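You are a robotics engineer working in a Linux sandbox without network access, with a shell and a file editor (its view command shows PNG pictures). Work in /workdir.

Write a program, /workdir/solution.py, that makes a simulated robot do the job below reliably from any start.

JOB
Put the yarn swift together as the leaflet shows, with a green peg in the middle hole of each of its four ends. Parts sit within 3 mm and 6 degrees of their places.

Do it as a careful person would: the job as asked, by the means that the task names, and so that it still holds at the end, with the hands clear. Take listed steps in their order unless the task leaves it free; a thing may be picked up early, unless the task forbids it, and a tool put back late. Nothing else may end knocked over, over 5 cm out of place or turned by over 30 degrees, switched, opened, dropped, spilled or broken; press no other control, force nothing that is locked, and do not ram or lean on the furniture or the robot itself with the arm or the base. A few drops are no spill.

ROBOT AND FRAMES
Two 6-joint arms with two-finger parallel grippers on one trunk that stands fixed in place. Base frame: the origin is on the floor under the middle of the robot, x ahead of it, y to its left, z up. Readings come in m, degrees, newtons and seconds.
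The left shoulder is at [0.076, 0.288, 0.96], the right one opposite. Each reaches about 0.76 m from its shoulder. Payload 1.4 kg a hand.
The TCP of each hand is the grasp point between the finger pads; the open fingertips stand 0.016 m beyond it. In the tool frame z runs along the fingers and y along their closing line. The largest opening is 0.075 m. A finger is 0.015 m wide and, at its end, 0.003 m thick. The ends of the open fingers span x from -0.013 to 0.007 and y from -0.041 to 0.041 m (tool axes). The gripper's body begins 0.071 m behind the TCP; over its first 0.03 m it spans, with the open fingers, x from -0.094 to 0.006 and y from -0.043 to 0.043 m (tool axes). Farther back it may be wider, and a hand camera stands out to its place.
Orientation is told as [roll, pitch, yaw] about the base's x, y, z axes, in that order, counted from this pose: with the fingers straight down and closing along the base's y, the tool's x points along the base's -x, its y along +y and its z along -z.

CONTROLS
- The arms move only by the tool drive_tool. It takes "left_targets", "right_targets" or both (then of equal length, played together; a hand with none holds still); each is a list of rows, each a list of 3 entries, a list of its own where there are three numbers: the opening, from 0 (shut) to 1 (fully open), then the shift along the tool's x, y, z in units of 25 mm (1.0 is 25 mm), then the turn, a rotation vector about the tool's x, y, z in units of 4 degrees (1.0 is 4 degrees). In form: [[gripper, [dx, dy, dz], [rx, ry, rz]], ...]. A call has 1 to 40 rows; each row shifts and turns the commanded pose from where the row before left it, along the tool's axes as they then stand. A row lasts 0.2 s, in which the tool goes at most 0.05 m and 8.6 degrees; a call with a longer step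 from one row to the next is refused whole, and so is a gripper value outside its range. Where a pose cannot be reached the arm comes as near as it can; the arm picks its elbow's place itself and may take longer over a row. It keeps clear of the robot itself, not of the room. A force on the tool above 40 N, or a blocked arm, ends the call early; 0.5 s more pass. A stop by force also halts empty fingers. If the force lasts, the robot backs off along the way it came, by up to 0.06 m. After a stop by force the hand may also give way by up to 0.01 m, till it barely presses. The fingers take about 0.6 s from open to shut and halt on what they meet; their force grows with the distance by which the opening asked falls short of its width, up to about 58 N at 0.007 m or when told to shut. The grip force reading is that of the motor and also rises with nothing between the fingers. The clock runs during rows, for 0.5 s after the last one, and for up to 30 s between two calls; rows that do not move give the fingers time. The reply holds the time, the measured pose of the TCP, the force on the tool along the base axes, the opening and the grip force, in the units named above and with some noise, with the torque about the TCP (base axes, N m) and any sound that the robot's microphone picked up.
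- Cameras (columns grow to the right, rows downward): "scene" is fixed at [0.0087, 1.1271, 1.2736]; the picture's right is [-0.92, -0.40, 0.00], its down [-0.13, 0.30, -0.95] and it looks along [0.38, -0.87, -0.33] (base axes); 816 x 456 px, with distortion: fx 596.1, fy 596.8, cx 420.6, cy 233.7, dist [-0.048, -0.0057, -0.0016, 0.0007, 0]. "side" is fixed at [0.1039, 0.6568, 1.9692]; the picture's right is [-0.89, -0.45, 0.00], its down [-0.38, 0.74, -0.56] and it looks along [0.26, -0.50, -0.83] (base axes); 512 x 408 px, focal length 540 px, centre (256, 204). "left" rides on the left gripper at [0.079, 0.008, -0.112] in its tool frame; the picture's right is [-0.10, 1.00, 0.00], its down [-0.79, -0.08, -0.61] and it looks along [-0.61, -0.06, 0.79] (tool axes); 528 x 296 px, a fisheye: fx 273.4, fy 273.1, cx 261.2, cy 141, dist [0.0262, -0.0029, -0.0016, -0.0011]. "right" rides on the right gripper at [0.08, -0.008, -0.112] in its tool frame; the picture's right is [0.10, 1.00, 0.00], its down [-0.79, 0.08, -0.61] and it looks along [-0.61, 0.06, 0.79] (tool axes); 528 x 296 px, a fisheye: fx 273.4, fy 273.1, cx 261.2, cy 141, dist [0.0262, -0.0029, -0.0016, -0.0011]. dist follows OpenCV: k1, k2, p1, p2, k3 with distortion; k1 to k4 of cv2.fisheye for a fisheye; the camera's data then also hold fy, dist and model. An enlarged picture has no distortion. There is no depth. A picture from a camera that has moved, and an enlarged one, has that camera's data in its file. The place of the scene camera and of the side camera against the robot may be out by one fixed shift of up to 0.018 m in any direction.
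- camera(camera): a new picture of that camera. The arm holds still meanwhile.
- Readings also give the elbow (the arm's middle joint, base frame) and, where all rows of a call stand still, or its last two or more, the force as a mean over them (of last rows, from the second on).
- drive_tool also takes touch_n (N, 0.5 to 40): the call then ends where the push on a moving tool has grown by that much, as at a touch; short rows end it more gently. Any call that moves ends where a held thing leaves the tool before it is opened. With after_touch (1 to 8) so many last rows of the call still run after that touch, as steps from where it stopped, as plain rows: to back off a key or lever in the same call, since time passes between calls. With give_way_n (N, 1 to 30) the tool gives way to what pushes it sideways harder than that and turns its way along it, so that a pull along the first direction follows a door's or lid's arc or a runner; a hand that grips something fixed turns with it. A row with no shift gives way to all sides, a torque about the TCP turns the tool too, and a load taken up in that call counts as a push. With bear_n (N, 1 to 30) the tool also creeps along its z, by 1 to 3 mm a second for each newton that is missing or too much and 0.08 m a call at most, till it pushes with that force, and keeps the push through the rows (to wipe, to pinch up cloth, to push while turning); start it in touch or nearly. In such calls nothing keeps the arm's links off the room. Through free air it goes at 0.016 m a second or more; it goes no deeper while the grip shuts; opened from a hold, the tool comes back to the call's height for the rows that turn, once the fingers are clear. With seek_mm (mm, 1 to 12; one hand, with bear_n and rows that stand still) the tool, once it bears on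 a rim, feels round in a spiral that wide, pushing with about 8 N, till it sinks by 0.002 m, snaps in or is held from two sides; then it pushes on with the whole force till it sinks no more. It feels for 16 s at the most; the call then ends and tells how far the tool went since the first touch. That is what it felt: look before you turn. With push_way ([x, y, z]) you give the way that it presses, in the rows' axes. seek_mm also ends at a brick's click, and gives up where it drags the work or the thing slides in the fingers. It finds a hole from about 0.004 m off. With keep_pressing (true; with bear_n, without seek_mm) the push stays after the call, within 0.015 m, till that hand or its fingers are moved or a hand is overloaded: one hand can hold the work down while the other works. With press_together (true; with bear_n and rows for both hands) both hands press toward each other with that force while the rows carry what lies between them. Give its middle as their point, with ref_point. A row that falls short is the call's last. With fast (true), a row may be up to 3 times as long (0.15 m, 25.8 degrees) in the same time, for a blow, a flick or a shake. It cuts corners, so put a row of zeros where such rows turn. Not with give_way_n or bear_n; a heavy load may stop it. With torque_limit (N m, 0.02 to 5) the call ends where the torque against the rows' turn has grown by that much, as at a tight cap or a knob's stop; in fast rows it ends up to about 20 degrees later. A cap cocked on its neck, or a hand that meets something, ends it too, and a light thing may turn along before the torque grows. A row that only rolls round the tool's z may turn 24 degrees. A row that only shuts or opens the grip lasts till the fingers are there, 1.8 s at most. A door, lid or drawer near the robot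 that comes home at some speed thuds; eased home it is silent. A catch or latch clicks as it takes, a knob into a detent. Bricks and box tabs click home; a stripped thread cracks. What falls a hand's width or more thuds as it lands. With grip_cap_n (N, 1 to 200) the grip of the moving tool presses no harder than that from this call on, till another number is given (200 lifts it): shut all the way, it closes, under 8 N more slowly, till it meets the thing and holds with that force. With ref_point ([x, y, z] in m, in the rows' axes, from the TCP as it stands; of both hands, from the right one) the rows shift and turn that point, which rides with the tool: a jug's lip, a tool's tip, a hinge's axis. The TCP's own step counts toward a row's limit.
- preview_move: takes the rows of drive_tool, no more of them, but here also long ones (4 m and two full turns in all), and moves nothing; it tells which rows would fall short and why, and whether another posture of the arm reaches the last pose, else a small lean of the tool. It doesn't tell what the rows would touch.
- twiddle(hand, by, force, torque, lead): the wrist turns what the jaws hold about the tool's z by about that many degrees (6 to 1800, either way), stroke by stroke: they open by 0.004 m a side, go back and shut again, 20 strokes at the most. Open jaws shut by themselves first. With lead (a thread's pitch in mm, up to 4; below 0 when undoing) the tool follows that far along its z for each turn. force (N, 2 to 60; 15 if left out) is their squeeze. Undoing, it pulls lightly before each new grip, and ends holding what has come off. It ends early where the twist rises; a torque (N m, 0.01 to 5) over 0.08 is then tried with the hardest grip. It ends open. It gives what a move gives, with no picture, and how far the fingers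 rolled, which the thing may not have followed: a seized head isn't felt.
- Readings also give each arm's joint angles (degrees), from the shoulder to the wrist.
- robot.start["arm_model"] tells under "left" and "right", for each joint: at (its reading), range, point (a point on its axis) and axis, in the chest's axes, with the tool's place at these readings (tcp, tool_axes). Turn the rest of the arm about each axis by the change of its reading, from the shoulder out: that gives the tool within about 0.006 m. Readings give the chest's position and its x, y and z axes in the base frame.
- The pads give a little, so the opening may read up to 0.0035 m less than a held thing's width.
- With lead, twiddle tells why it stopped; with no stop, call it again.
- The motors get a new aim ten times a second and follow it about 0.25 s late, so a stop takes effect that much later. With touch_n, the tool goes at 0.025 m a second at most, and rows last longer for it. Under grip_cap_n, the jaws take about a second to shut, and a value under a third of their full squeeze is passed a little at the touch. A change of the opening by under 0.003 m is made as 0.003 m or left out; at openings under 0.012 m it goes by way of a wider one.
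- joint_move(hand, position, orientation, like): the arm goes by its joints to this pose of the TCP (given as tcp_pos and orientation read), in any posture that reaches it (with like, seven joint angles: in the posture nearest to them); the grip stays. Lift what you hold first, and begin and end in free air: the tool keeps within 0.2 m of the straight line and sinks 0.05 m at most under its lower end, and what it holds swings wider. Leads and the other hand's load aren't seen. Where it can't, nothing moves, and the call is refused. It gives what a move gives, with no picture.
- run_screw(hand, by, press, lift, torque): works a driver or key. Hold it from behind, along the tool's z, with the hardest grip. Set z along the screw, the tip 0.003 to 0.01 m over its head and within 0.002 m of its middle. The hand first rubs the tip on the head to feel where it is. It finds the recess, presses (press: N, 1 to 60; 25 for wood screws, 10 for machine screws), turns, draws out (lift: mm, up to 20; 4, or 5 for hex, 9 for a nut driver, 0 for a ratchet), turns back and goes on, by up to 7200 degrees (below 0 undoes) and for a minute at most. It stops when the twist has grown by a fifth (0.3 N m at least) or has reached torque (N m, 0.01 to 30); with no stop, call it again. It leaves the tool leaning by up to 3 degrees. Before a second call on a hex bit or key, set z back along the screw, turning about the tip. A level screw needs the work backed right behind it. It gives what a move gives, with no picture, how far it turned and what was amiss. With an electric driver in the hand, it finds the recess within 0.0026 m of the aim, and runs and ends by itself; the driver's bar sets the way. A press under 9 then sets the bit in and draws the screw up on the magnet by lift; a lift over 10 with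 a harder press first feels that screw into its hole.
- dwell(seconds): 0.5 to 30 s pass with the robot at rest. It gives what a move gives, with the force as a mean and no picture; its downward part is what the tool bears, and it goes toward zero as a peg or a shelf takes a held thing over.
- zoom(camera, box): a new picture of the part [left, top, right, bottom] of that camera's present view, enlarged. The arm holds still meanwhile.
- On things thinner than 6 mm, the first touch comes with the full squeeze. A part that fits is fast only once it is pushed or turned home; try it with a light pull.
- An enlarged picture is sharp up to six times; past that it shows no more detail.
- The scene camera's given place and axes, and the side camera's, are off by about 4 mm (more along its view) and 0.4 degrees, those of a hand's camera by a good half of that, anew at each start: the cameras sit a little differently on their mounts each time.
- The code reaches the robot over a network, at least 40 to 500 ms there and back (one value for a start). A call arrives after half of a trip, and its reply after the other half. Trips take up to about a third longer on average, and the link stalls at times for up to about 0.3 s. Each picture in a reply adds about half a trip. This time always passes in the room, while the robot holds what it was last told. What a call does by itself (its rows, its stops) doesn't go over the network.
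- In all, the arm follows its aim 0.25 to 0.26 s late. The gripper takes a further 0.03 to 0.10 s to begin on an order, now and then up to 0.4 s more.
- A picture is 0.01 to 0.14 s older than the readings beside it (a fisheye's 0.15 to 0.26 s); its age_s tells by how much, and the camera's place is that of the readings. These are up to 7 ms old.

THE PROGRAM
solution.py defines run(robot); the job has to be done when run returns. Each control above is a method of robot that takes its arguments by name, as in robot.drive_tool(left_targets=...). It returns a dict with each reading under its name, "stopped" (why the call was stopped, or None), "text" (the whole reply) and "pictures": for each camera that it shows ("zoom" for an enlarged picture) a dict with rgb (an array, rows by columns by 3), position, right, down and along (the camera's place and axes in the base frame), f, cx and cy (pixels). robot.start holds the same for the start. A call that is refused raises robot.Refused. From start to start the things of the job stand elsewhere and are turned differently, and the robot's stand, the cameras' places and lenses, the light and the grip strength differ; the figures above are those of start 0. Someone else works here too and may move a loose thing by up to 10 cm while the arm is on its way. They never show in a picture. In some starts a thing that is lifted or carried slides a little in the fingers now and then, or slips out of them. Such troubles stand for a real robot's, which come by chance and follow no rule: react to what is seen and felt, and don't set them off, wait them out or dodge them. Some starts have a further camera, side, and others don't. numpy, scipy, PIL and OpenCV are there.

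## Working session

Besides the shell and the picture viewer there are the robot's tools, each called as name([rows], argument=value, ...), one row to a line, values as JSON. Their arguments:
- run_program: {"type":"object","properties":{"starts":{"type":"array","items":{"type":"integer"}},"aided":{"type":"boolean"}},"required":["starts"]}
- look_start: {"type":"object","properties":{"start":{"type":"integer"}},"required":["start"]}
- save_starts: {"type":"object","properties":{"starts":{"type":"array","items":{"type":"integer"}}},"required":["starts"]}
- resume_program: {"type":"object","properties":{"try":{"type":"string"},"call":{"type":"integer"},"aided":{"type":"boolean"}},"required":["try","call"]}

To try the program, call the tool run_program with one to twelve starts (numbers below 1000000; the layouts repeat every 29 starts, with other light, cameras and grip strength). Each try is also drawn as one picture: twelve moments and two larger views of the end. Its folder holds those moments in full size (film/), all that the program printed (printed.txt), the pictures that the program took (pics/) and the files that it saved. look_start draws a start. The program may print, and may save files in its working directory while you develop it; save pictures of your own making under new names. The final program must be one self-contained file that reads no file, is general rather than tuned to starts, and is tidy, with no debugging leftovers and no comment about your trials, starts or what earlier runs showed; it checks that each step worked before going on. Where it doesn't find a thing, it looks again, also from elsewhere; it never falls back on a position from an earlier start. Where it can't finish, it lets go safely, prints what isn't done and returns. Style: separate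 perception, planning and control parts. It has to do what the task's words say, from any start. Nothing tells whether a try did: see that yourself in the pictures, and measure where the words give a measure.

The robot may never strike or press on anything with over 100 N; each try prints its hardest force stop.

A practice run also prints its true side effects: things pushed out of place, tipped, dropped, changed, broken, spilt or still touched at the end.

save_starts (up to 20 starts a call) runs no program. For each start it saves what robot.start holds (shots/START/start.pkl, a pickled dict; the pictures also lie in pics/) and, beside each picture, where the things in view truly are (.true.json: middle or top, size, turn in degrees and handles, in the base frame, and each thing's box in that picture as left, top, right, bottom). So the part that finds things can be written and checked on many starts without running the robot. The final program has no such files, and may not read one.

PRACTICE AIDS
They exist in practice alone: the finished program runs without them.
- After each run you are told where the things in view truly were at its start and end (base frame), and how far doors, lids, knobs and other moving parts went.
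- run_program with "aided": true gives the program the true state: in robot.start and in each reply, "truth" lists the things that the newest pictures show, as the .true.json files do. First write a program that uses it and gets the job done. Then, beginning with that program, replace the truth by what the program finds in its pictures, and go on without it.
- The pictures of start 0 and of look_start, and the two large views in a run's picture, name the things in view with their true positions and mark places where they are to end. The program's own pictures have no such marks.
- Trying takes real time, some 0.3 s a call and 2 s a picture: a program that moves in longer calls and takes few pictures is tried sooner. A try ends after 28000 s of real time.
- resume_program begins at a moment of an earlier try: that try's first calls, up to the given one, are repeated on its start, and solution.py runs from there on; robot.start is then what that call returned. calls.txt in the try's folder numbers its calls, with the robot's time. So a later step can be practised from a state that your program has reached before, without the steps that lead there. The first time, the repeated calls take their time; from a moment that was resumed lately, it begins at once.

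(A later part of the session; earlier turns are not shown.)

run_program(starts=[65,87,92,96,97,98,99,100,101,102,103,104], aided=true)

```text
start 65: the program ran to its end; ended at 509 s after 340 calls; force stops 0; side effects: none; picture: runs/050_start65/film.png
truly, at the start (base frame, m): swift base middle [0.494, 0.075, 0.77], turned 46.0 degrees; dark cross foot middle [0.4, 0.28, 0.763], turned 5.0 degrees; bearing disc middle [0.521, -0.293, 0.752], turned 179.0 degrees; swift arm middle [0.393, 0.36, 0.763], turned 5.0 degrees; swift arm middle [0.385, 0.44, 0.763], turned 5.0 degrees; green yarn peg middle [0.315, -0.208, 0.798], turned -87.0 degrees; green yarn peg middle [0.32, -0.308, 0.798], turned -87.0 degrees; green yarn peg middle [0.415, -0.203, 0.798], turned -87.0 degrees; green yarn peg middle [0.42, -0.303, 0.798], turned -87.0 degrees; swift peg board middle [0.418, -0.263, 0.752], turned -87.0 degrees; swift bar board middle [0.393, 0.36, 0.747], turned -85.0 degrees; yarn swift leaflet middle [0.723, 0.026, 0.873], turned -87.0 degrees
truly, at the end (base frame, m): swift base middle [0.345, -0.003, 0.77], turned 60.0 degrees; dark cross foot middle [0.346, -0.002, 0.749], turned -30.0 degrees; bearing disc middle [0.345, -0.002, 0.764], turned 152.0 degrees; swift arm middle [0.345, -0.003, 0.779], turned -119.0 degrees; swift arm middle [0.345, -0.003, 0.779], turned -29.0 degrees; green yarn peg middle [0.396, 0.089, 0.822], turned 6.0 degrees; green yarn peg middle [0.294, -0.094, 0.822], turned -68.0 degrees; green yarn peg middle [0.253, 0.049, 0.822], turned -38.0 degrees; green yarn peg middle [0.436, -0.054, 0.822], turned -53.0 degrees; swift bar board middle [0.393, 0.36, 0.747], turned -85.0 degrees; closet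 door middle [0.277, -0.666, 1.056], slid to 0.88 (shut 0.0, open 0.88); swift peg board middle [0.417, -0.264, 0.752], turned -87.0 degrees
truly, parts that move: closet door slides from 0 (shut) to 880 (open) mm: 880 at the start, 880 to 880 on the way, 880 at the end
The yarn swift is together.

start 87: the program ran to its end; ended at 2231 s after 1635 calls; force stops 1, the hardest at 40 N; side effects: none; picture: runs/050_start87/film.png
truly, at the start (base frame, m): swift base middle [0.494, -0.008, 0.77], turned -12.0 degrees; dark cross foot middle [0.486, 0.196, 0.763], turned -14.0 degrees; bearing disc middle [0.653, -0.287, 0.752], turned -36.0 degrees; swift arm middle [0.505, 0.273, 0.763], turned -14.0 degrees; swift arm middle [0.524, 0.351, 0.763], turned -14.0 degrees; green yarn peg middle [0.411, -0.324, 0.798], turned -84.0 degrees; green yarn peg middle [0.421, -0.423, 0.798], turned -84.0 degrees; green yarn peg middle [0.51, -0.313, 0.798], turned -84.0 degrees; green yarn peg middle [0.521, -0.412, 0.798], turned -84.0 degrees; closet door middle [0.377, -0.766, 1.056], slid to 0.88 (shut 0.0, open 0.88); swift bar board middle [0.505, 0.273, 0.747], turned -104.0 degrees; swift peg board middle [0.516, -0.373, 0.752], turned -84.0 degrees
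truly, at the end (base frame, m): swift base middle [0.446, -0.095, 0.77], turned 1.0 degrees; dark cross foot middle [0.446, -0.095, 0.749], turned -89.0 degrees; bearing disc middle [0.446, -0.095, 0.764], turned 23.0 degrees; swift arm middle [0.446, -0.095, 0.779], turned 2.0 degrees; swift arm middle [0.446, -0.095, 0.78], turned -88.0 degrees; green yarn peg middle [0.342, -0.099, 0.822], turned -43.0 degrees; green yarn peg middle [0.421, -0.422, 0.798], turned -99.0 degrees; green yarn peg middle [0.488, 0.094, 0.748], turned -25.0 degrees; green yarn peg middle [0.551, -0.091, 0.822], turned -5.0 degrees; swift bar board middle [0.505, 0.273, 0.747], turned -104.0 degrees; swift peg board middle [0.518, -0.376, 0.752], turned -86.0 degrees; closet door middle [0.377, -0.766, 1.056], slid to 0.88 (shut 0.0, open 0.88)
truly, parts that move: closet door slides from 0 (shut) to 880 (open) mm: 880 at the start, 880 to 880 on the way, 880 at the end
Trying again: the swift is not where it was.
Trying again: the swift is not where it was.
Trying again: the swift is not where it was.
Trying again: the swift is not where it was.
Trying again: the fourth peg would not go in.
Trying again: the fourth peg cannot be made out between the fingers.
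Trying again: the fourth peg would not go in.
Trying again: the fourth peg would not go in.
Trying again: the fourth peg would not go in.
Trying again: the fourth peg would not go in.
Trying again: the fourth peg would not go in.
Trying again: the fourth peg would not go in.
Not finished: the fourth peg does not sit in its place.

start 92: the program ran to its end; ended at 865 s after 482 calls; force stops 0; side effects: none; picture: runs/050_start92/film.png
truly, at the start (base frame, m): swift base middle [0.483, -0.217, 0.77], turned -175.0 degrees; dark cross foot middle [0.481, 0.141, 0.763], turned -7.0 degrees; bearing disc middle [0.761, -0.443, 0.746], turned 76.0 degrees; swift arm middle [0.491, 0.221, 0.763], turned -7.0 degrees; swift arm middle [0.5, 0.3, 0.763], turned -7.0 degrees; green yarn peg middle [0.396, -0.332, 0.798], turned -93.0 degrees; green yarn peg middle [0.39, -0.432, 0.798], turned -93.0 degrees; green yarn peg middle [0.496, -0.337, 0.798], turned -93.0 degrees; green yarn peg middle [0.49, -0.437, 0.798], turned -93.0 degrees; swift bar board middle [0.491, 0.221, 0.747], turned -97.0 degrees; swift peg board middle [0.493, -0.397, 0.752], turned -93.0 degrees
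truly, at the end (base frame, m): swift base middle [0.441, -0.111, 0.77], turned -174.0 degrees; dark cross foot middle [0.441, -0.111, 0.749], turned -84.0 degrees; bearing disc middle [0.441, -0.112, 0.764], turned 164.0 degrees; swift arm middle [0.44, -0.111, 0.779], turned -175.0 degrees; swift arm middle [0.44, -0.111, 0.779], turned 96.0 degrees; green yarn peg middle [0.57, -0.025, 0.748], turned -14.0 degrees; green yarn peg middle [0.369, -0.047, 0.748], turned -144.0 degrees; green yarn peg middle [0.381, -0.103, 0.796], turned 94.0 degrees; green yarn peg middle [0.335, -0.12, 0.822], turned -119.0 degrees; swift peg board middle [0.491, -0.397, 0.752], turned -93.0 degrees; swift bar board middle [0.491, 0.221, 0.747], turned -97.0 degrees
truly, parts that move: closet door slides from 0 (shut) to 880 (open) mm: 880 at the start, 880 to 880 on the way, 880 at the end
Trying again: the swift is not where it was.
Trying again: the swift is not where it was.
Trying again: the swift is not where it was.
Trying again: the swift is not where it was.
Not finished: the third peg is out of reach.

start 96: the program ran to its end; ended at 590 s after 411 calls; force stops 0; side effects: none; picture: runs/050_start96/film.png
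truly, at the start (base frame, m): swift base middle [0.408, -0.045, 0.77], turned 162.0 degrees; dark cross foot middle [0.454, 0.302, 0.763], turned 2.0 degrees; bearing disc middle [0.612, -0.124, 0.749], turned -95.0 degrees; swift arm middle [0.452, 0.382, 0.763], turned 2.0 degrees; swift arm middle [0.449, 0.462, 0.763], turned 2.0 degrees; green yarn peg middle [0.378, -0.213, 0.798], turned -88.0 degrees; green yarn peg middle [0.38, -0.313, 0.798], turned -88.0 degrees; green yarn peg middle [0.478, -0.21, 0.798], turned -88.0 degrees; green yarn peg middle [0.48, -0.31, 0.798], turned -88.0 degrees; swift peg board middle [0.479, -0.27, 0.752], turned -88.0 degrees; swift bar board middle [0.452, 0.382, 0.747], turned -88.0 degrees
truly, at the end (base frame, m): swift base middle [0.426, 0.008, 0.77], turned 105.0 degrees; dark cross foot middle [0.426, 0.008, 0.749], turned 15.0 degrees; bearing disc middle [0.426, 0.008, 0.764], turned -45.0 degrees; swift arm middle [0.426, 0.008, 0.779], turned -76.0 degrees; swift arm middle [0.426, 0.008, 0.779], turned 14.0 degrees; green yarn peg middle [0.528, 0.033, 0.822], turned -106.0 degrees; green yarn peg middle [0.324, -0.017, 0.822], turned -42.0 degrees; green yarn peg middle [0.4, 0.11, 0.822], turned -60.0 degrees; green yarn peg middle [0.451, -0.094, 0.822], turned -59.0 degrees; closet door middle [0.327, -0.666, 1.056], slid to 0.88 (shut 0.0, open 0.88); swift bar board middle [0.452, 0.382, 0.747], turned -88.0 degrees; swift peg board middle [0.478, -0.271, 0.752], turned -88.0 degrees
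truly, parts that move: closet door slides from 0 (shut) to 880 (open) mm: 880 at the start, 880 to 880 on the way, 880 at the end
Trying again: the disc is not where it was.
The yarn swift is together.

start 97: the program ran to its end; ended at 541 s after 353 calls; force stops 0; side effects: none; picture: runs/050_start97/film.png
truly, at the start (base frame, m): swift base middle [0.35, -0.062, 0.77], turned -98.0 degrees; dark cross foot middle [0.388, 0.149, 0.763], turned 1.0 degrees; bearing disc middle [0.538, -0.352, 0.752], turned 51.0 degrees; swift arm middle [0.387, 0.229, 0.763], turned 1.0 degrees; swift arm middle [0.386, 0.309, 0.763], turned 1.0 degrees; green yarn peg middle [0.32, -0.353, 0.798], turned -85.0 degrees; green yarn peg middle [0.329, -0.452, 0.798], turned -85.0 degrees; green yarn peg middle [0.419, -0.344, 0.798], turned -85.0 degrees; green yarn peg middle [0.428, -0.443, 0.798], turned -85.0 degrees; closet door middle [0.277, -0.816, 1.056], slid to 0.88 (shut 0.0, open 0.88); swift bar board middle [0.387, 0.229, 0.747], turned -89.0 degrees; swift peg board middle [0.425, -0.404, 0.752], turned -85.0 degrees; yarn swift leaflet middle [0.684, 0.001, 0.873], turned -85.0 degrees
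truly, at the end (base frame, m): swift base middle [0.349, -0.064, 0.77], turned -98.0 degrees; dark cross foot middle [0.349, -0.064, 0.749], turned -8.0 degrees; bearing disc middle [0.349, -0.064, 0.764], turned 116.0 degrees; swift arm middle [0.349, -0.065, 0.779], turned -98.0 degrees; swift arm middle [0.349, -0.065, 0.779], turned -8.0 degrees; green yarn peg middle [0.453, -0.08, 0.822], turned -50.0 degrees; green yarn peg middle [0.333, -0.169, 0.822], turned -35.0 degrees; green yarn peg middle [0.363, 0.039, 0.822], turned -29.0 degrees; green yarn peg middle [0.245, -0.05, 0.822], turned -18.0 degrees; swift bar board middle [0.387, 0.229, 0.747], turned -89.0 degrees; swift peg board middle [0.424, -0.403, 0.752], turned -85.0 degrees
truly, parts that move: closet door slides from 0 (shut) to 880 (open) mm: 880 at the start, 880 to 880 on the way, 880 at the end
The yarn swift is together.

start 98: the program ran to its end; ended at 710 s after 442 calls; force stops 0; side effects: none; picture: runs/050_start98/film.png
truly, at the start (base frame, m): swift base middle [0.575, -0.043, 0.77], turned -118.0 degrees; dark cross foot middle [0.569, 0.204, 0.763], turned 4.0 degrees; bearing disc middle [0.775, -0.391, 0.746], turned 41.0 degrees; swift arm middle [0.563, 0.283, 0.763], turned 4.0 degrees; swift arm middle [0.558, 0.363, 0.763], turned 4.0 degrees; green yarn peg middle [0.442, -0.311, 0.798], turned -92.0 degrees; green yarn peg middle [0.439, -0.411, 0.798], turned -92.0 degrees; green yarn peg middle [0.542, -0.315, 0.798], turned -92.0 degrees; green yarn peg middle [0.539, -0.415, 0.798], turned -92.0 degrees; closet door middle [0.427, -0.766, 1.056], slid to 0.88 (shut 0.0, open 0.88); swift bar board middle [0.563, 0.283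, 0.747], turned -86.0 degrees; swift peg board middle [0.54, -0.375, 0.752], turned -92.0 degrees
truly, at the end (base frame, m): swift base middle [0.5, -0.029, 0.77], turned -164.0 degrees; dark cross foot middle [0.5, -0.029, 0.749], turned -74.0 degrees; bearing disc middle [0.5, -0.029, 0.764], turned 105.0 degrees; swift arm middle [0.5, -0.03, 0.779], turned 15.0 degrees; swift arm middle [0.5, -0.03, 0.779], turned -75.0 degrees; green yarn peg middle [0.471, 0.071, 0.822], turned -45.0 degrees; green yarn peg middle [0.527, -0.131, 0.822], turned -60.0 degrees; green yarn peg middle [0.601, -0.002, 0.822], turned -63.0 degrees; green yarn peg middle [0.398, -0.058, 0.822], turned -47.0 degrees; swift peg board middle [0.538, -0.374, 0.752], turned -92.0 degrees; swift bar board middle [0.563, 0.283, 0.747], turned -86.0 degrees
truly, parts that move: closet door slides from 0 (shut) to 880 (open) mm: 880 at the start, 880 to 880 on the way, 880 at the end
The yarn swift is together.

start 99: the program ran to its end; ended at 859 s after 468 calls; force stops 0; side effects: none; picture: runs/050_start99/film.png
truly, at the start (base frame, m): swift base middle [0.438, 0.037, 0.77], turned 10.0 degrees; dark cross foot middle [0.436, 0.238, 0.763], turned 0.0 degrees; bearing disc middle [0.606, -0.195, 0.752], turned 154.0 degrees; swift arm middle [0.435, 0.318, 0.763], turned 0.0 degrees; swift arm middle [0.435, 0.398, 0.763], turned 0.0 degrees; green yarn peg middle [0.355, -0.27, 0.798], turned -85.0 degrees; green yarn peg middle [0.363, -0.369, 0.798], turned -85.0 degrees; green yarn peg middle [0.455, -0.262, 0.798], turned -85.0 degrees; green yarn peg middle [0.462, -0.361, 0.798], turned -85.0 degrees; swift bar board middle [0.435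, 0.318, 0.747], turned -90.0 degrees; swift peg board middle [0.459, -0.321, 0.752], turned -85.0 degrees
truly, at the end (base frame, m): swift base middle [0.416, 0.025, 0.77], turned 7.0 degrees; dark cross foot middle [0.416, 0.025, 0.749], turned -83.0 degrees; bearing disc middle [0.416, 0.025, 0.764], turned -162.0 degrees; swift arm middle [0.416, 0.026, 0.779], turned -82.0 degrees; swift arm middle [0.416, 0.026, 0.779], turned -172.0 degrees; green yarn peg middle [0.431, -0.078, 0.822], turned -72.0 degrees; green yarn peg middle [0.312, 0.011, 0.822], turned -34.0 degrees; green yarn peg middle [0.52, 0.04, 0.822], turned -38.0 degrees; green yarn peg middle [0.401, 0.13, 0.822], turned -158.0 degrees; swift bar board middle [0.436, 0.318, 0.747], turned -90.0 degrees; swift peg board middle [0.458, -0.321, 0.752], turned -85.0 degrees; closet door middle [0.327, -0.716, 1.056], slid to 0.88 (shut 0.0, open 0.88)
truly, parts that move: closet door slides from 0 (shut) to 880 (open) mm: 880 at the start, 880 to 880 on the way, 880 at the end
Trying again: the swift is not where it was.
Trying again: the swift is not where it was.
Trying again: the swift is not where it was.
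Trying again: the swift is not where it was.
The yarn swift is together.

start 100: the program ran to its end; ended at 672 s after 373 calls; force stops 0; side effects: none; picture: runs/050_start100/film.png
truly, at the start (base frame, m): swift base middle [0.446, 0.01, 0.77], turned 0.0 degrees; dark cross foot middle [0.488, 0.238, 0.763], turned 2.0 degrees; bearing disc middle [0.609, -0.168, 0.749], turned -88.0 degrees; swift arm middle [0.469, 0.337, 0.763], turned -173.0 degrees; swift arm middle [0.483, 0.398, 0.763], turned 2.0 degrees; green yarn peg middle [0.417, -0.242, 0.798], turned -93.0 degrees; green yarn peg middle [0.412, -0.342, 0.798], turned -93.0 degrees; green yarn peg middle [0.517, -0.247, 0.798], turned -93.0 degrees; green yarn peg middle [0.512, -0.347, 0.798], turned -93.0 degrees; closet door middle [0.377, -0.716, 1.056], slid to 0.88 (shut 0.0, open 0.88); swift bar board middle [0.486, 0.318, 0.747], turned -88.0 degrees; swift peg board middle [0.514, -0.307, 0.752], turned -93.0 degrees
truly, at the end (base frame, m): swift base middle [0.447, 0.011, 0.77], turned 0.0 degrees; dark cross foot middle [0.447, 0.011, 0.749], turned -90.0 degrees; bearing disc middle [0.448, 0.011, 0.764], turned -59.0 degrees; swift arm middle [0.447, 0.01, 0.779], turned 180.0 degrees; swift arm middle [0.447, 0.01, 0.779], turned -90.0 degrees; green yarn peg middle [0.447, 0.115, 0.822], turned -62.0 degrees; green yarn peg middle [0.552, 0.01, 0.822], turned -78.0 degrees; green yarn peg middle [0.342, 0.011, 0.822], turned -46.0 degrees; green yarn peg middle [0.446, -0.095, 0.822], turned -63.0 degrees; swift bar board middle [0.486, 0.318, 0.747], turned -89.0 degrees; swift peg board middle [0.513, -0.307, 0.752], turned -93.0 degrees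; closet door middle [0.377, -0.716, 1.056], slid to 0.88 (shut 0.0, open 0.88)
truly, parts that move: closet door slides from 0 (shut) to 880 (open) mm: 880 at the start, 880 to 880 on the way, 880 at the end
The yarn swift is together.

start 101: the program ran to its end; ended at 767 s after 464 calls; force stops 0; side effects: none; picture: runs/050_start101/film.png
truly, at the start (base frame, m): swift base middle [0.497, 0.041, 0.77], turned -12.0 degrees; dark cross foot middle [0.495, 0.349, 0.763], turned 2.0 degrees; bearing disc middle [0.669, -0.235, 0.752], turned -48.0 degrees; swift arm middle [0.492, 0.429, 0.763], turned 2.0 degrees; swift arm middle [0.489, 0.509, 0.763], turned 2.0 degrees; green yarn peg middle [0.41, -0.138, 0.798], turned -92.0 degrees; green yarn peg middle [0.407, -0.238, 0.798], turned -92.0 degrees; green yarn peg middle [0.51, -0.141, 0.798], turned -92.0 degrees; green yarn peg middle [0.507, -0.241, 0.798], turned -92.0 degrees; closet door middle [0.377, -0.616, 1.056], slid to 0.88 (shut 0.0, open 0.88); swift bar board middle [0.492, 0.429, 0.747], turned -88.0 degrees; swift peg board middle [0.508, -0.201, 0.752], turned -92.0 degrees
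truly, at the end (base frame, m): swift base middle [0.413, 0.042, 0.77], turned -47.0 degrees; dark cross foot middle [0.413, 0.041, 0.749], turned 43.0 degrees; bearing disc middle [0.413, 0.042, 0.764], turned 73.0 degrees; swift arm middle [0.413, 0.042, 0.779], turned -139.0 degrees; swift arm middle [0.413, 0.042, 0.779], turned -49.0 degrees; green yarn peg middle [0.526, -0.01, 0.748], turned 25.0 degrees; green yarn peg middle [0.333, -0.027, 0.822], turned -13.0 degrees; green yarn peg middle [0.621, 0.179, 0.748], turned 98.0 degrees; green yarn peg middle [0.482, -0.565, 0.748], turned -92.0 degrees; closet door middle [0.377, -0.616, 1.056], slid to 0.88 (shut 0.0, open 0.88); swift bar board middle [0.492, 0.429, 0.747], turned -88.0 degrees; swift peg board middle [0.507, -0.201, 0.752], turned -92.0 degrees
truly, parts that move: closet door slides from 0 (shut) to 880 (open) mm: 880 at the start, 880 to 880 on the way, 880 at the end
Trying again: the swift is not where it was.
Trying again: the swift is not where it was.
Trying again: the swift is not where it was.
Trying again: the swift is not where it was.
Trying again: the second peg cannot be made out between the fingers.
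Trying again: the second peg cannot be made out between the fingers.
Trying again: the second peg cannot be made out between the fingers.
Trying again: the second peg cannot be made out between the fingers.
Trying again: the second peg cannot be made out between the fingers.
Trying again: the second peg cannot be made out between the fingers.
Trying again: the second peg cannot be made out between the fingers.
Trying again: the second peg cannot be made out between the fingers.
Not finished: the second peg does not sit in its place.

start 102: the program ran to its end; ended at 703 s after 408 calls; force stops 0; side effects: none; picture: runs/050_start102/film.png
truly, at the start (base frame, m): swift base middle [0.457, 0.047, 0.77], turned 34.0 degrees; dark cross foot middle [0.448, 0.243, 0.763], turned 5.0 degrees; bearing disc middle [0.66, -0.242, 0.746], turned 127.0 degrees; swift arm middle [0.417, 0.33, 0.763], turned 11.0 degrees; swift arm middle [0.433, 0.403, 0.763], turned 5.0 degrees; green yarn peg middle [0.355, -0.255, 0.798], turned -90.0 degrees; green yarn peg middle [0.355, -0.355, 0.798], turned -90.0 degrees; green yarn peg middle [0.455, -0.255, 0.798], turned -90.0 degrees; green yarn peg middle [0.455, -0.355, 0.798], turned -90.0 degrees; closet door middle [0.327, -0.716, 1.056], slid to 0.88 (shut 0.0, open 0.88); swift bar board middle [0.441, 0.323, 0.747], turned -85.0 degrees; swift peg board middle [0.455, -0.315, 0.752], turned -90.0 degrees
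truly, at the end (base frame, m): swift base middle [0.399, -0.013, 0.77], turned 15.0 degrees; dark cross foot middle [0.399, -0.013, 0.749], turned -74.0 degrees; bearing disc middle [0.399, -0.013, 0.764], turned -173.0 degrees; swift arm middle [0.399, -0.013, 0.779], turned 16.0 degrees; swift arm middle [0.399, -0.013, 0.779], turned -74.0 degrees; green yarn peg middle [0.37, 0.088, 0.822], turned -45.0 degrees; green yarn peg middle [0.298, -0.042, 0.822], turned -31.0 degrees; green yarn peg middle [0.5, 0.016, 0.822], turned -58.0 degrees; green yarn peg middle [0.427, -0.114, 0.822], turned -44.0 degrees; swift bar board middle [0.441, 0.323, 0.747], turned -85.0 degrees; swift peg board middle [0.453, -0.316, 0.752], turned -90.0 degrees; closet door middle [0.327, -0.716, 1.056], slid to 0.88 (shut 0.0, open 0.88)
truly, parts that move: closet door slides from 0 (shut) to 880 (open) mm: 880 at the start, 880 to 880 on the way, 880 at the end
Trying again: the disc is not where it was.
The yarn swift is together.

start 103: the program ran to its end; ended at 1010 s after 823 calls; force stops 0; side effects: swift peg on the floor; picture: runs/050_start103/film.png
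truly, at the start (base frame, m): swift base middle [0.466, 0.01, 0.77], turned -158.0 degrees; dark cross foot middle [0.402, 0.288, 0.763], turned 5.0 degrees; bearing disc middle [0.549, -0.11, 0.746], turned 18.0 degrees; swift arm middle [0.503, 0.375, 0.762], turned -1.0 degrees; swift arm middle [0.389, 0.448, 0.763], turned 5.0 degrees; green yarn peg middle [0.305, -0.205, 0.798], turned -90.0 degrees; green yarn peg middle [0.305, -0.305, 0.798], turned -90.0 degrees; green yarn peg middle [0.405, -0.205, 0.798], turned -90.0 degrees; green yarn peg middle [0.405, -0.305, 0.798], turned -90.0 degrees; swift peg board middle [0.405, -0.265, 0.752], turned -90.0 degrees; swift bar board middle [0.396, 0.368, 0.747], turned -85.0 degrees
truly, at the end (base frame, m): swift base middle [0.355, 0.024, 0.77], turned -81.0 degrees; dark cross foot middle [0.355, 0.025, 0.749], turned 9.0 degrees; bearing disc middle [0.355, 0.024, 0.764], turned -77.0 degrees; swift arm middle [0.355, 0.024, 0.779], turned -178.0 degrees; swift arm middle [0.355, 0.024, 0.779], turned -89.0 degrees; green yarn peg middle [0.421, 0.634, 0.008], turned 157.0 degrees; green yarn peg middle [0.228, -0.069, 0.748], turned -13.0 degrees; green yarn peg middle [0.46, 0.028, 0.822], turned -54.0 degrees; green yarn peg middle [0.323, 0.195, 0.748], turned -39.0 degrees; swift bar board middle [0.396, 0.368, 0.747], turned -85.0 degrees; closet door middle [0.277, -0.666, 1.056], slid to 0.88 (shut 0.0, open 0.88); swift peg board middle [0.403, -0.265, 0.752], turned -90.0 degrees
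truly, parts that move: closet door slides from 0 (shut) to 880 (open) mm: 880 at the start, 880 to 880 on the way, 880 at the end
Trying again: the hand did not get to the disc.
Trying again: the hand did not get to the fourth peg.
Trying again: the hand did not get to the fourth peg.
Trying again: the hand did not get to the fourth peg.
Trying again: the hand did not get to the fourth peg.
Trying again: the hand did not get to the fourth peg.
Trying again: the hand did not get to the fourth peg.
Trying again: the hand did not get to the fourth peg.
Trying again: the hand did not get to the fourth peg.
Trying again: the hand did not get to the fourth peg.
Trying again: the hand did not get to the fourth peg.
Trying again: the hand did not get to the fourth peg.
Not finished: the fourth peg does not sit in its place.

start 104: the program ran to its end; ended at 565 s after 394 calls; force stops 0; side effects: none; picture: runs/050_start104/film.png
truly, at the start (base frame, m): swift base middle [0.598, 0.077, 0.77], turned -75.0 degrees; dark cross foot middle [0.528, 0.355, 0.763], turned 14.0 degrees; bearing disc middle [0.655, -0.209, 0.752], turned 101.0 degrees; swift arm middle [0.508, 0.433, 0.763], turned 14.0 degrees; swift arm middle [0.488, 0.51, 0.763], turned 14.0 degrees; green yarn peg middle [0.396, -0.145, 0.798], turned -93.0 degrees; green yarn peg middle [0.39, -0.245, 0.798], turned -93.0 degrees; green yarn peg middle [0.496, -0.151, 0.798], turned -93.0 degrees; green yarn peg middle [0.49, -0.251, 0.798], turned -93.0 degrees; closet door middle [0.377, -0.616, 1.056], slid to 0.88 (shut 0.0, open 0.88); swift bar board middle [0.508, 0.433, 0.747], turned -76.0 degrees; swift peg board middle [0.492, -0.211, 0.752], turned -93.0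 degrees
truly, at the end (base frame, m): swift base middle [0.419, 0.046, 0.77], turned -44.0 degrees; dark cross foot middle [0.419, 0.046, 0.749], turned 46.0 degrees; bearing disc middle [0.419, 0.047, 0.764], turned -166.0 degrees; swift arm middle [0.419, 0.046, 0.779], turned -44.0 degrees; swift arm middle [0.419, 0.046, 0.779], turned 45.0 degrees; green yarn peg middle [0.344, 0.12, 0.822], turned -68.0 degrees; green yarn peg middle [0.494, -0.027, 0.822], turned -77.0 degrees; green yarn peg middle [0.493, 0.12, 0.822], turned -46.0 degrees; green yarn peg middle [0.345, -0.029, 0.822], turned -61.0 degrees; closet door middle [0.377, -0.616, 1.056], slid to 0.88 (shut 0.0, open 0.88); swift peg board middle [0.49, -0.213, 0.752], turned -93.0 degrees; swift bar board middle [0.508, 0.433, 0.747], turned -76.0 degrees
truly, parts that move: closet door slides from 0 (shut) to 880 (open) mm: 880 at the start, 880 to 880 on the way, 880 at the end
Trying again: the left hand was stopped (stopped in row 13 (left hand): the held thing left the tool; the commanded pose is now the measured one).
The yarn swift is together.
```

```bash
cd /workdir; for s in 99 92 101 87; do echo "== $s"; f=runs/050_start$s/trace.txt; n=$(grep -n "SAID" $f | head -1 | cut -d: -f1); sed -n "$((n-12)),$((n+22))p" $f | cut -c1-150; done
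```

```text
== 99
     nudge err[0.1 -2.0 0.4] lag[1.0 -2.4 0.0] F[-1 1 0] w39.5
  #293 r p498 W[4 -1] grasp[0.6 -1.8 62.2][0.3 -0.3 -0.0] spin17.3
     nudge err[1.1 -0.2 -0.9] lag[1.0 -0.6 -0.1] F[0 -1 1] w39.5
  #295 r p498 W[3 -0] grasp[1.7 -0.8 -1.3][-0.0 0.4 -0.0] spin17.3
     nudge err[0.4 -0.3 1.0] lag[-0.3 -0.6 0.9] F[1 -1 -1] w39.5
  #297 r p499 W[3 0] grasp[0.3 -0.3 1.1][0.0 -0.1 0.2] spin17.3
     jaw 0 -> 14.4
  #300 r p499 W[4 0] h12.6 m[130.1 -324.8] l0.5 t0.0 above13.9 spin17.3
   > steady left tilt 28 spin 285
TAKE first peg #300 t=539.0 left tilt 28 x0 spins 285 285 cost 1 at [0.515 0.068 0.788]
     jaw 40 -> 39.5
  #303 l ba93 p399 ft96 lo99 up99 W[2 -0] spin17.2
SAID Trying again: the swift is not where it was.
   > recover
   > search_swift
  #309 r ba84 p298 p399 p499 ft94 lo99 up98 W[2 0] h205.4 m[-75.8 -31.5] l4.6 t0.0 above205.8 spin17.4
   > steady left tilt 28 spin 0
TAKE first peg #309 t=563.6 left tilt 28 x0 spins 0 0 cost 1 at [0.513 0.070 0.788]
     jaw 40 -> 39.5
  #312 l ba94 p399 ft96 lo99 up99 W[2 -0] spin17.2
SAID Trying again: the swift is not where it was.
   > recover
   > search_swift
  #318 r ba93 p299 p399 p499 ft99 lo99 up99 W[2 0] h205.3 m[-74.7 -29.7] l4.3 t0.0 above205.7 spin17.4
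   > steady left tilt 28 spin 0
TAKE first peg #318 t=585.8 left tilt 28 x0 spins 0 0 cost 1 at [0.513 0.070 0.788]
     jaw 40 -> 39.5
  #321 l ba91 p399 ft96 lo99 up99 W[2 -0] spin17.1
SAID Trying again: the swift is not where it was.
   > recover
   > search_swift
  #327 r ba91 p297 p399 p499 ft98 lo99 up97 W[3 -1] h203.6 m[-75.4 -29.2] l4.0 t0.0 above203.9 spin17.4
   > steady left tilt 28 spin 0
TAKE first peg #327 t=607.8 left tilt 28 x0 spins 0 0 cost 1 at [0.515 0.069 0.788]
     jaw 40 -> 39.5
== 92
     jaw 40 -> 39.5
  #361 r p193 W[1 -2] grasp[-1.9 3.5 106.2][0.8 -0.1 0.3]
     nudge err[-0.1 -0.6 -0.1] lag[1.7 -1.9 -0.1] F[-2 1 0] w39.5
  #363 r p193 W[2 -2] grasp[-1.0 -1.3 62.6][0.1 -0.3 -0.3]
     nudge err[0.7 -0.2 2.1] lag[2.3 -1.4 -0.2] F[-1 0 1] w39.5
  #365 r p196 W[2 -1] grasp[0.9 -1.6 1.4][-0.4 0.1 -0.0]
     jaw 0 -> 14.6
  #368 r p198 W[2 -1] h10.1 m[84.4 -244.3] l0.7 t0.0 above12.8
   > steady left tilt 20 spin 210
TAKE third peg #368 t=589.2 left tilt 20 x0 spins 210 210 cost 0 at [0.396 0.018 0.788]
     jaw 40 -> 39.5
  #371 l 
SAID Trying again: the swift is not where it was.
   > recover
   > search_swift
  #377 r p198 W[6 2] h205.2 m[-158.5 102.4] l6.1 t0.0 above207.2
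  #378 r ba91 p198 ft89 lo98 up84 W[2 -0] h208.8 m[-94.4 104.9] l5.2 t0.0 above208.0 spin69.2 SWIFT[0.442 -0.111]y-85
   > steady left tilt 28 spin 45
TAKE third peg #378 t=612.7 left tilt 28 x0 spins 45 45 cost 1 at [0.470 -0.010 0.788]
     jaw 40 -> 39.5
  #381 l ba72 ft95 lo88 up85 W[1 -0] spin69.0
SAID Trying again: the swift is not where it was.
   > recover
   > search_swift
  #387 r ba91 p193 ft81 lo98 up86 W[2 -1] h209.1 m[-104.0 81.2] l5.3 t0.0 above208.3 spin69.2
   > steady left tilt 28 spin 0
TAKE third peg #387 t=649.8 left tilt 28 x0 spins 0 0 cost 1 at [0.471 -0.011 0.788]
     jaw 40 -> 39.5
  #390 l ba69 ft96 lo90 up85 W[1 -0] spin69.0
SAID Trying again: the swift is not where it was.
   > recover
   > search_swift
  #397 r ba84 p196 ft83 lo97 up86 W[2 -1] h209.3 m[-104.5 80.6] l5.2 t0.0 above208.3 spin69.3
   > steady left tilt 28 spin 0
TAKE third peg #397 t=680.4 left tilt 28 x0 spins 0 0 cost 1 at [0.471 -0.011 0.788]
== 101
   !! 349 heard: thud
  #350 r p297 W[5 -2] grasp[-1.7 3.3 102.4][1.0 0.1 0.3] spin-1.0
     nudge err[0.1 1.0 -0.0] lag[1.1 0.3 -0.8] F[0 -1 1] w40.0
  #352 r p296 W[5 -1] grasp[-0.7 -0.9 62.7][-0.2 -0.0 -0.1] spin-1.0
     nudge err[1.3 -0.4 -0.3] lag[1.4 -0.3 -0.6] F[0 0 2] w40.0
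  #354 r p298 W[5 -1] grasp[0.5 -0.6 -0.1][-0.3 0.2 -0.1] spin-1.0
     jaw 0 -> 13.9
  #357 r p296 W[6 0] h13.7 m[160.4 -212.5] l0.2 t0.0 above11.7 spin-1.0
   > steady left tilt 20 spin 300
TAKE first peg #357 t=506.0 left tilt 20 x0 spins 300 300 cost 0 at [0.510 0.120 0.788]
     jaw 40 -> 39.4
  #360 l ft58 lo99 up92 ba58 W[6 1] spin-1.3
SAID Trying again: the swift is not where it was.
   > recover
   > search_swift
  #367 r p294 ft96 lo99 up72 ba99 W[6 -0] h204.1 m[-72.5 -5.9] l4.6 t0.0 above204.4 spin-3.5
   > steady left tilt 20 spin 0
TAKE first peg #367 t=537.4 left tilt 20 x0 spins 0 0 cost 0 at [0.500 0.107 0.788]
     jaw 40 -> 39.4
  #370 l ft99 lo99 up93 ba57 W[6 0] spin-2.8
SAID Trying again: the swift is not where it was.
   > recover
   > search_swift
  #377 r p297 ft96 lo99 up77 ba99 W[8 -1] h205.2 m[-74.1 -3.8] l4.4 t0.0 above205.3 spin-3.4
   > steady left tilt 20 spin 0
TAKE first peg #377 t=566.2 left tilt 20 x0 spins 0 0 cost 0 at [0.502 0.106 0.788]
     jaw 40 -> 39.4
  #380 l ft99 lo99 up92 W[6 -0] spin-3.5
SAID Trying again: the swift is not where it was.
   > recover
   > search_swift
  #387 r p293 ft90 lo93 up76 ba99 W[9 1] h207.7 m[-75.4 -6.1] l4.2 t0.0 above206.8 spin-3.3
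   > steady left tilt 20 spin 0
TAKE first peg #387 t=595.4 left tilt 20 x0 spins 0 0 cost 0 at [0.503 0.108 0.788]
     jaw 40 -> 39.4
== 87
     jaw 40 -> 39.6
  #342 r p496 W[2 -1] grasp[-0.2 3.2 103.2][0.6 0.1 0.3] spin1.2
     nudge err[0.0 -0.0 0.5] lag[0.7 -1.2 -0.5] F[1 1 0] w39.6
  #344 r p492 W[2 -1] grasp[-0.7 0.2 63.1][0.5 -0.2 -0.1] spin1.2
     nudge err[-0.0 -0.4 0.0] lag[0.7 -1.6 -1.2] F[-0 -1 0] w39.6
  #346 r p498 W[2 0] grasp[0.2 -1.9 -0.7][-0.2 0.3 -0.1] spin1.2
     jaw 0 -> 14.6
  #349 r p498 W[2 0] h15.8 m[17.0 -226.6] l1.6 t0.0 above15.0 spin1.2
   > steady left tilt 20 spin 225
TAKE third peg #349 t=527.6 left tilt 20 x0 spins 225 225 cost 0 at [0.446 0.011 0.788]
     jaw 40 -> 39.6
  #352 l p195 p299 ft71 lo99 up99 ba91 W[2 1]
SAID Trying again: the swift is not where it was.
   > recover
   > search_swift
  #360 r p199 p299 p477 ft85 lo99 up98 ba87 W[2 1] h210.7 m[-128.1 96.4] l6.5 t0.0 above210.8 spin1.1
   > steady left tilt 20 spin 0
TAKE third peg #360 t=561.9 left tilt 20 x0 spins 0 0 cost 0 at [0.444 0.011 0.788]
     jaw 40 -> 39.6
  #363 l p198 p299 lo99 up99 ba83 W[3 1]
SAID Trying again: the swift is not where it was.
   > recover
   > search_swift
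  #372 r p199 p299 p479 ft97 lo96 up96 ba65 W[3 1] h209.4 m[-121.6 97.9] l11.8 t0.0 above209.4 hand[6.1 -0.1 0.8][-0.2 -6.8 0.1] spin1.5
   > steady left tilt 20 spin 0
TAKE third peg #372 t=602.1 left tilt 20 x0 spins 0 0 cost 0 at [0.445 0.010 0.788]
     jaw 40 -> 39.6
   !! 374 left hand out of reach, approached as far as the arm can: row 2 (row 2: joint 4 at its end (1 is at the shoulder); short by 0.015 m and 2.0 
  #376 l p194 p299 ft70 lo99 up99 ba91 W[2 1]
SAID Trying again: the swift is not where it was.
   > recover
   > search_swift
  #383 r p199 p299 p476 ft92 lo98 up96 ba79 W[3 0] h210.5 m[-120.4 97.5] l12.7 t0.0 above210.5 hand[7.1 -0.0 2.0][-0.2 -7.8 0.1] spin1.1
   > steady left tilt 20 spin 0
TAKE third peg #383 t=634.5 left tilt 20 x0 spins 0 0 cost 0 at [0.445 0.010 0.788]
```

```bash
cd /workdir/dev; python3 t68.py 050; for s in 99 92 101 87 103; do echo "== $s"; grep -n "TAKE .* peg\|steady\|thud\|SAID" ../runs/050_start$s/trace.txt | head -12 | cut -c1-120; done
```

```text
50_start100
   #181 r n1 z[0] own0.0 t[0 0] dy0
   #259 r+ n2 z[0 0] own0.0 t[0 0] dy0
   #262 l n2 z[-1 0] own-1.0 t[0 0] dy1
   #309 r+ n3 z[0 3 0] own3.0 t[0 0] dy0
   #312 l n3 z[0 0 0] own0.0 t[0 0] dy0
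   #363 r+ n4 z[0 0 0 1] own1.0 t[0 0] dy0
   #366 l n4 z[0 0 0 0] own0.0 t[0 0] dy0
50_start101
   #221 l n1 z[2] own2.0 t[0 0] dy0
   #283 r+ n2 z[0 2] own2.0 t[0 0] dy0
   #286 l n2 z[0 0] own0.0 t[0 0] dy0
   #341 r+ n3 z[0 2 0] own2.0 t[0 0] dy0
   #344 l n3 z[0 1 0] own0.0 t[0 0] dy78
50_start102
   #246 r n1 z[0] own0.0 t[0 0] dy0
   #292 r+ n2 z[0 0] own0.0 t[0 0] dy0
   #297 l n2 z[0 0] own0.0 t[0 0] dy0
   #344 r+ n3 z[0 1 0] own1.0 t[0 0] dy0
   #349 l n3 z[0 0 0] own0.0 t[0 0] dy0
   #396 r+ n4 z[-1 0 0 3] own3.0 t[0 1] dy0
   #401 l n4 z[1 0 0 0] own1.0 t[0 0] dy0
50_start103
   #229 r n1 z[1] own1.0 t[0 0] dy0
   #313 r+ n2 z[1 -1] own1.0 t[0 0] dy0
   #316 l n2 z[0 -1] own-1.0 t[0 0] dy0
   #369 r+ n3 z[0 0 2] own2.0 t[0 0] dy0
   #372 l n3 z[0 0 1] own0.0 t[0 0] dy0
   #417 r+ n4 z[0 2 0 0] own2.0 t[0 0] dy0
   #420 l n4 z[0 1 0 0] own0.0 t[0 0] dy97
50_start104
   #198 r n1 z[0] own0.0 t[0 0] dy0
   #248 r+ n2 z[0 1] own1.0 t[0 0] dy0
   #251 l n2 z[0 0] own0.0 t[0 0] dy0
   #326 r+ n3 z[0 2 0] own2.0 t[0 0] dy0
   #329 l n3 z[0 0 0] own0.0 t[0 0] dy0
   #384 r+ n4 z[0 0 0 1] own1.0 t[0 0] dy0
   #387 l n4 z[0 0 0 0] own0.0 t[0 0] dy0
050_start65
   #182 r n1 z[1] own1.0 t[0 0] dy0
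   #230 r+ n2 z[0 1] own1.0 t[0 0] dy0
   #233 l n2 z[0 0] own0.0 t[0 0] dy0
   #278 r+ n3 z[0 2 0] own2.0 t[0 0] dy0
   #281 l n3 z[0 0 0] own0.0 t[0 0] dy0
   #330 r+ n4 z[0 0 0 2] own2.0 t[0 0] dy0
   #333 l n4 z[0 0 0 0] own0.0 t[0 0] dy0
050_start87
   #223 r n1 z[1] own1.0 t[0 0] dy0
   #277 r+ n2 z[0 -1] own0.0 t[0 0] dy0
   #282 l n2 z[0 1] own1.0 t[0 0] dy0
   #333 r+ n2 z[0 2] own2.0 t[0 0] dy0
   #336 l n2 z[0 0] own0.0 t[0 0] dy0
050_start92
   #258 r n1 z[2] own2.0 t[0 0] dy0
   #304 r+ n2 z[0 0] own0.0 t[0 0] dy0
   #307 l n2 z[0 0] own0.0 t[0 0] dy0
   #352 r+ n3 z[0 3 -1] own3.0 t[0 0] dy0
   #355 l n3 z[0 1 -1] own-1.0 t[0 0] dy106
   #470 r n1 z[1] own1.0 t[0 0] dy0
050_start96
   #236 r n1 z[2] own2.0 t[0 0] dy0
   #295 r+ n2 z[1 0] own1.0 t[0 0] dy0
   #298 l n2 z[0 -1] own-1.0 t[0 0] dy0
   #345 r+ n3 z[0 0 1] own1.0 t[0 0] dy0
   #348 l n3 z[0 0 0] own0.0 t[0 0] dy0
   #399 r+ n4 z[0 1 0 0] own1.0 t[0 0] dy0
   #402 l n4 z[0 1 0 0] own0.0 t[0 0] dy0
050_start97
   #192 r n1 z[1] own1.0 t[0 0] dy0
   #236 r+ n2 z[3 0] own3.0 t[0 0] dy0
   #239 l n2 z[0 -1] own-1.0 t[0 0] dy1
   #289 r+ n3 z[0 0 0] own0.0 t[0 0] dy0
   #292 l n3 z[0 0 0] own0.0 t[0 0] dy0
   #343 r+ n4 z[0 2 0 0] own2.0 t[0 0] dy0
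   #346 l n4 z[0 0 0 0] own0.0 t[0 0] dy1
050_start98
   #272 r n1 z[2] own2.0 t[0 0] dy0
   #318 r+ n2 z[0 0] own0.0 t[0 0] dy0
   #321 l n2 z[0 0] own0.0 t[0 0] dy0
   #384 r+ n3 z[0 4 1] own1.0 t[0 0] dy0
   #387 l n3 z[0 4 0] own4.0 t[0 0] dy0
   #430 r+ n4 z[-1 3 0 0] own3.0 t[0 0] dy0
   #435 l n4 z[0 0 0 0] own0.0 t[0 0] dy0
050_start99
   #176 r n1 z[0] own0.0 t[0 0] dy0
   #226 r+ n2 z[2 -1] own2.0 t[0 0] dy0
   #231 l n2 z[0 1] own1.0 t[0 0] dy0
   #278 r+ n3 z[-1 0 2] own2.0 t[0 0] dy0
   #281 l n3 z[-1 0 1] own-1.0 t[0 0] dy122
   #365 r n3 z[0 0 0] own0.0 t[0 0] dy0
   #455 l+ n4 z[0 0 0 0] own0.0 t[0 0] dy0
   #458 r n4 z[0 0 0 0] own0.0 t[0 0] dy0
== 99
138:TAKE first peg #138 t=244.8 right tilt 35 x0 spins 30 315 cost 9 at [0.459 -0.261 0.764]
177:TAKE third peg #178 t=322.1 right tilt 42 x0 spins 300 15 cost 16 at [0.358 -0.269 0.764]
192:   > steady left tilt 42 spin 210
193:TAKE first peg #194 t=349.5 left tilt 42 x0 spins 210 210 cost 4 at [0.421 0.140 0.790]
233:TAKE second peg #234 t=415.4 right tilt 28 x0 spins 0 45 cost 4 at [0.467 -0.360 0.764]
242:   > steady left tilt 35 spin 285
243:TAKE third peg #244 t=434.6 left tilt 35 x0 spins 285 285 cost 2 at [0.544 0.055 0.788]
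282:   !! 285 heard: thud, thud
286:TAKE fourth peg #288 t=510.5 right tilt 20 x0 spins 345 30 cost 2 at [0.366 -0.369 0.764]
297:   > steady left tilt 28 spin 285
298:TAKE first peg #300 t=539.0 left tilt 28 x0 spins 285 285 cost 1 at [0.515 0.068 0.788]
301:SAID Trying again: the swift is not where it was.
== 92
224:TAKE third peg #226 t=354.9 right tilt 20 x0 spins 0 300 cost 0 at [0.398 -0.333 0.764]
257:TAKE second peg #260 t=418.6 right tilt 28 x0 spins 0 15 cost 6 at [0.497 -0.338 0.764]
266:   > steady left tilt 42 spin 210
267:TAKE third peg #270 t=435.7 left tilt 42 x0 spins 210 210 cost 4 at [0.406 0.046 0.788]
307:TAKE fourth peg #310 t=495.8 right tilt 20 x0 spins 345 30 cost 4 at [0.392 -0.433 0.764]
316:   > steady left tilt 42 spin 285
317:TAKE second peg #320 t=513.6 left tilt 42 x0 spins 285 285 cost 4 at [0.535 -0.028 0.788]
355:TAKE first peg #358 t=571.0 right tilt 20 x0 spins 345 270 cost 0 at [0.491 -0.438 0.764]
364:   > steady left tilt 20 spin 210
365:TAKE third peg #368 t=589.2 left tilt 20 x0 spins 210 210 cost 0 at [0.396 0.018 0.788]
368:SAID Trying again: the swift is not where it was.
373:   > steady left tilt 28 spin 45
== 101
186:TAKE first peg #186 t=275.4 left tilt 35 x0 spins 315 300 cost 8 at [0.416 -0.139 0.764]
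223:TAKE third peg #223 t=334.6 right tilt 42 x0 spins 15 90 cost 29 at [0.516 -0.141 0.764]
232:   > steady left tilt 35 spin 255
233:TAKE first peg #234 t=355.2 left tilt 35 x0 spins 255 255 cost 3 at [0.512 0.122 0.788]
288:TAKE fourth peg #289 t=417.2 right tilt 28 x0 spins 15 75 cost 2 at [0.414 -0.239 0.764]
299:   > steady left tilt 20 spin 15
300:TAKE third peg #301 t=435.0 left tilt 20 x0 spins 15 15 cost 0 at [0.362 0.123 0.787]
346:TAKE second peg #347 t=491.5 right tilt 20 x0 spins 0 0 cost 1 at [0.511 -0.241 0.764]
348:   !! 349 heard: thud
356:   > steady left tilt 20 spin 300
357:TAKE first peg #357 t=506.0 left tilt 20 x0 spins 300 300 cost 0 at [0.510 0.120 0.788]
360:SAID Trying again: the swift is not where it was.
== 87
183:TAKE third peg #183 t=276.9 right tilt 20 x0 spins 0 315 cost 1 at [0.513 -0.313 0.764]
224:TAKE second peg #225 t=342.9 right tilt 35 x0 spins 0 45 cost 5 at [0.413 -0.323 0.764]
233:   > steady left tilt 20 spin 240
234:TAKE third peg #235 t=360.2 left tilt 20 x0 spins 240 240 cost 0 at [0.452 0.008 0.789]
284:TAKE first peg #285 t=429.6 right tilt 35 x0 spins 345 60 cost 9 at [0.520 -0.411 0.764]
297:   > steady left tilt 42 spin 285
298:TAKE second peg #299 t=449.3 left tilt 42 x0 spins 285 285 cost 4 at [0.347 -0.096 0.788]
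338:TAKE fourth peg #339 t=509.3 right tilt 20 x0 spins 345 285 cost 1 at [0.423 -0.422 0.764]
347:   > steady left tilt 20 spin 225
348:TAKE third peg #349 t=527.6 left tilt 20 x0 spins 225 225 cost 0 at [0.446 0.011 0.788]
351:SAID Trying again: the swift is not where it was.
355:   > steady left tilt 20 spin 0
== 103
100:SAID Trying again: the hand did not get to the disc.
197:TAKE second peg #199 t=281.4 right tilt 28 x0 spins 15 330 cost 4 at [0.405 -0.205 0.764]
228:TAKE third peg #231 t=345.9 right tilt 35 x0 spins 315 240 cost 6 at [0.304 -0.205 0.764]
237:   > steady left tilt 10 spin 255
238:TAKE second peg #241 t=365.8 left tilt 10 x0 spins 255 255 cost 0 at [0.362 0.123 0.788]
316:TAKE first peg #319 t=467.8 right tilt 28 x0 spins 0 225 cost 4 at [0.404 -0.305 0.764]
325:   > steady left tilt 35 spin 120
326:TAKE third peg #329 t=484.2 left tilt 35 x0 spins 120 120 cost 2 at [0.258 0.020 0.789]
372:TAKE fourth peg #375 t=545.7 right tilt 10 x0 spins 0 300 cost 1 at [0.303 -0.305 0.764]
381:   > steady left tilt 10 spin 270
382:TAKE second peg #385 t=562.8 left tilt 10 x0 spins 270 270 cost 0 at [0.366 0.124 0.788]
419:   !! 425 heard: thud, thud, thud, thud
```

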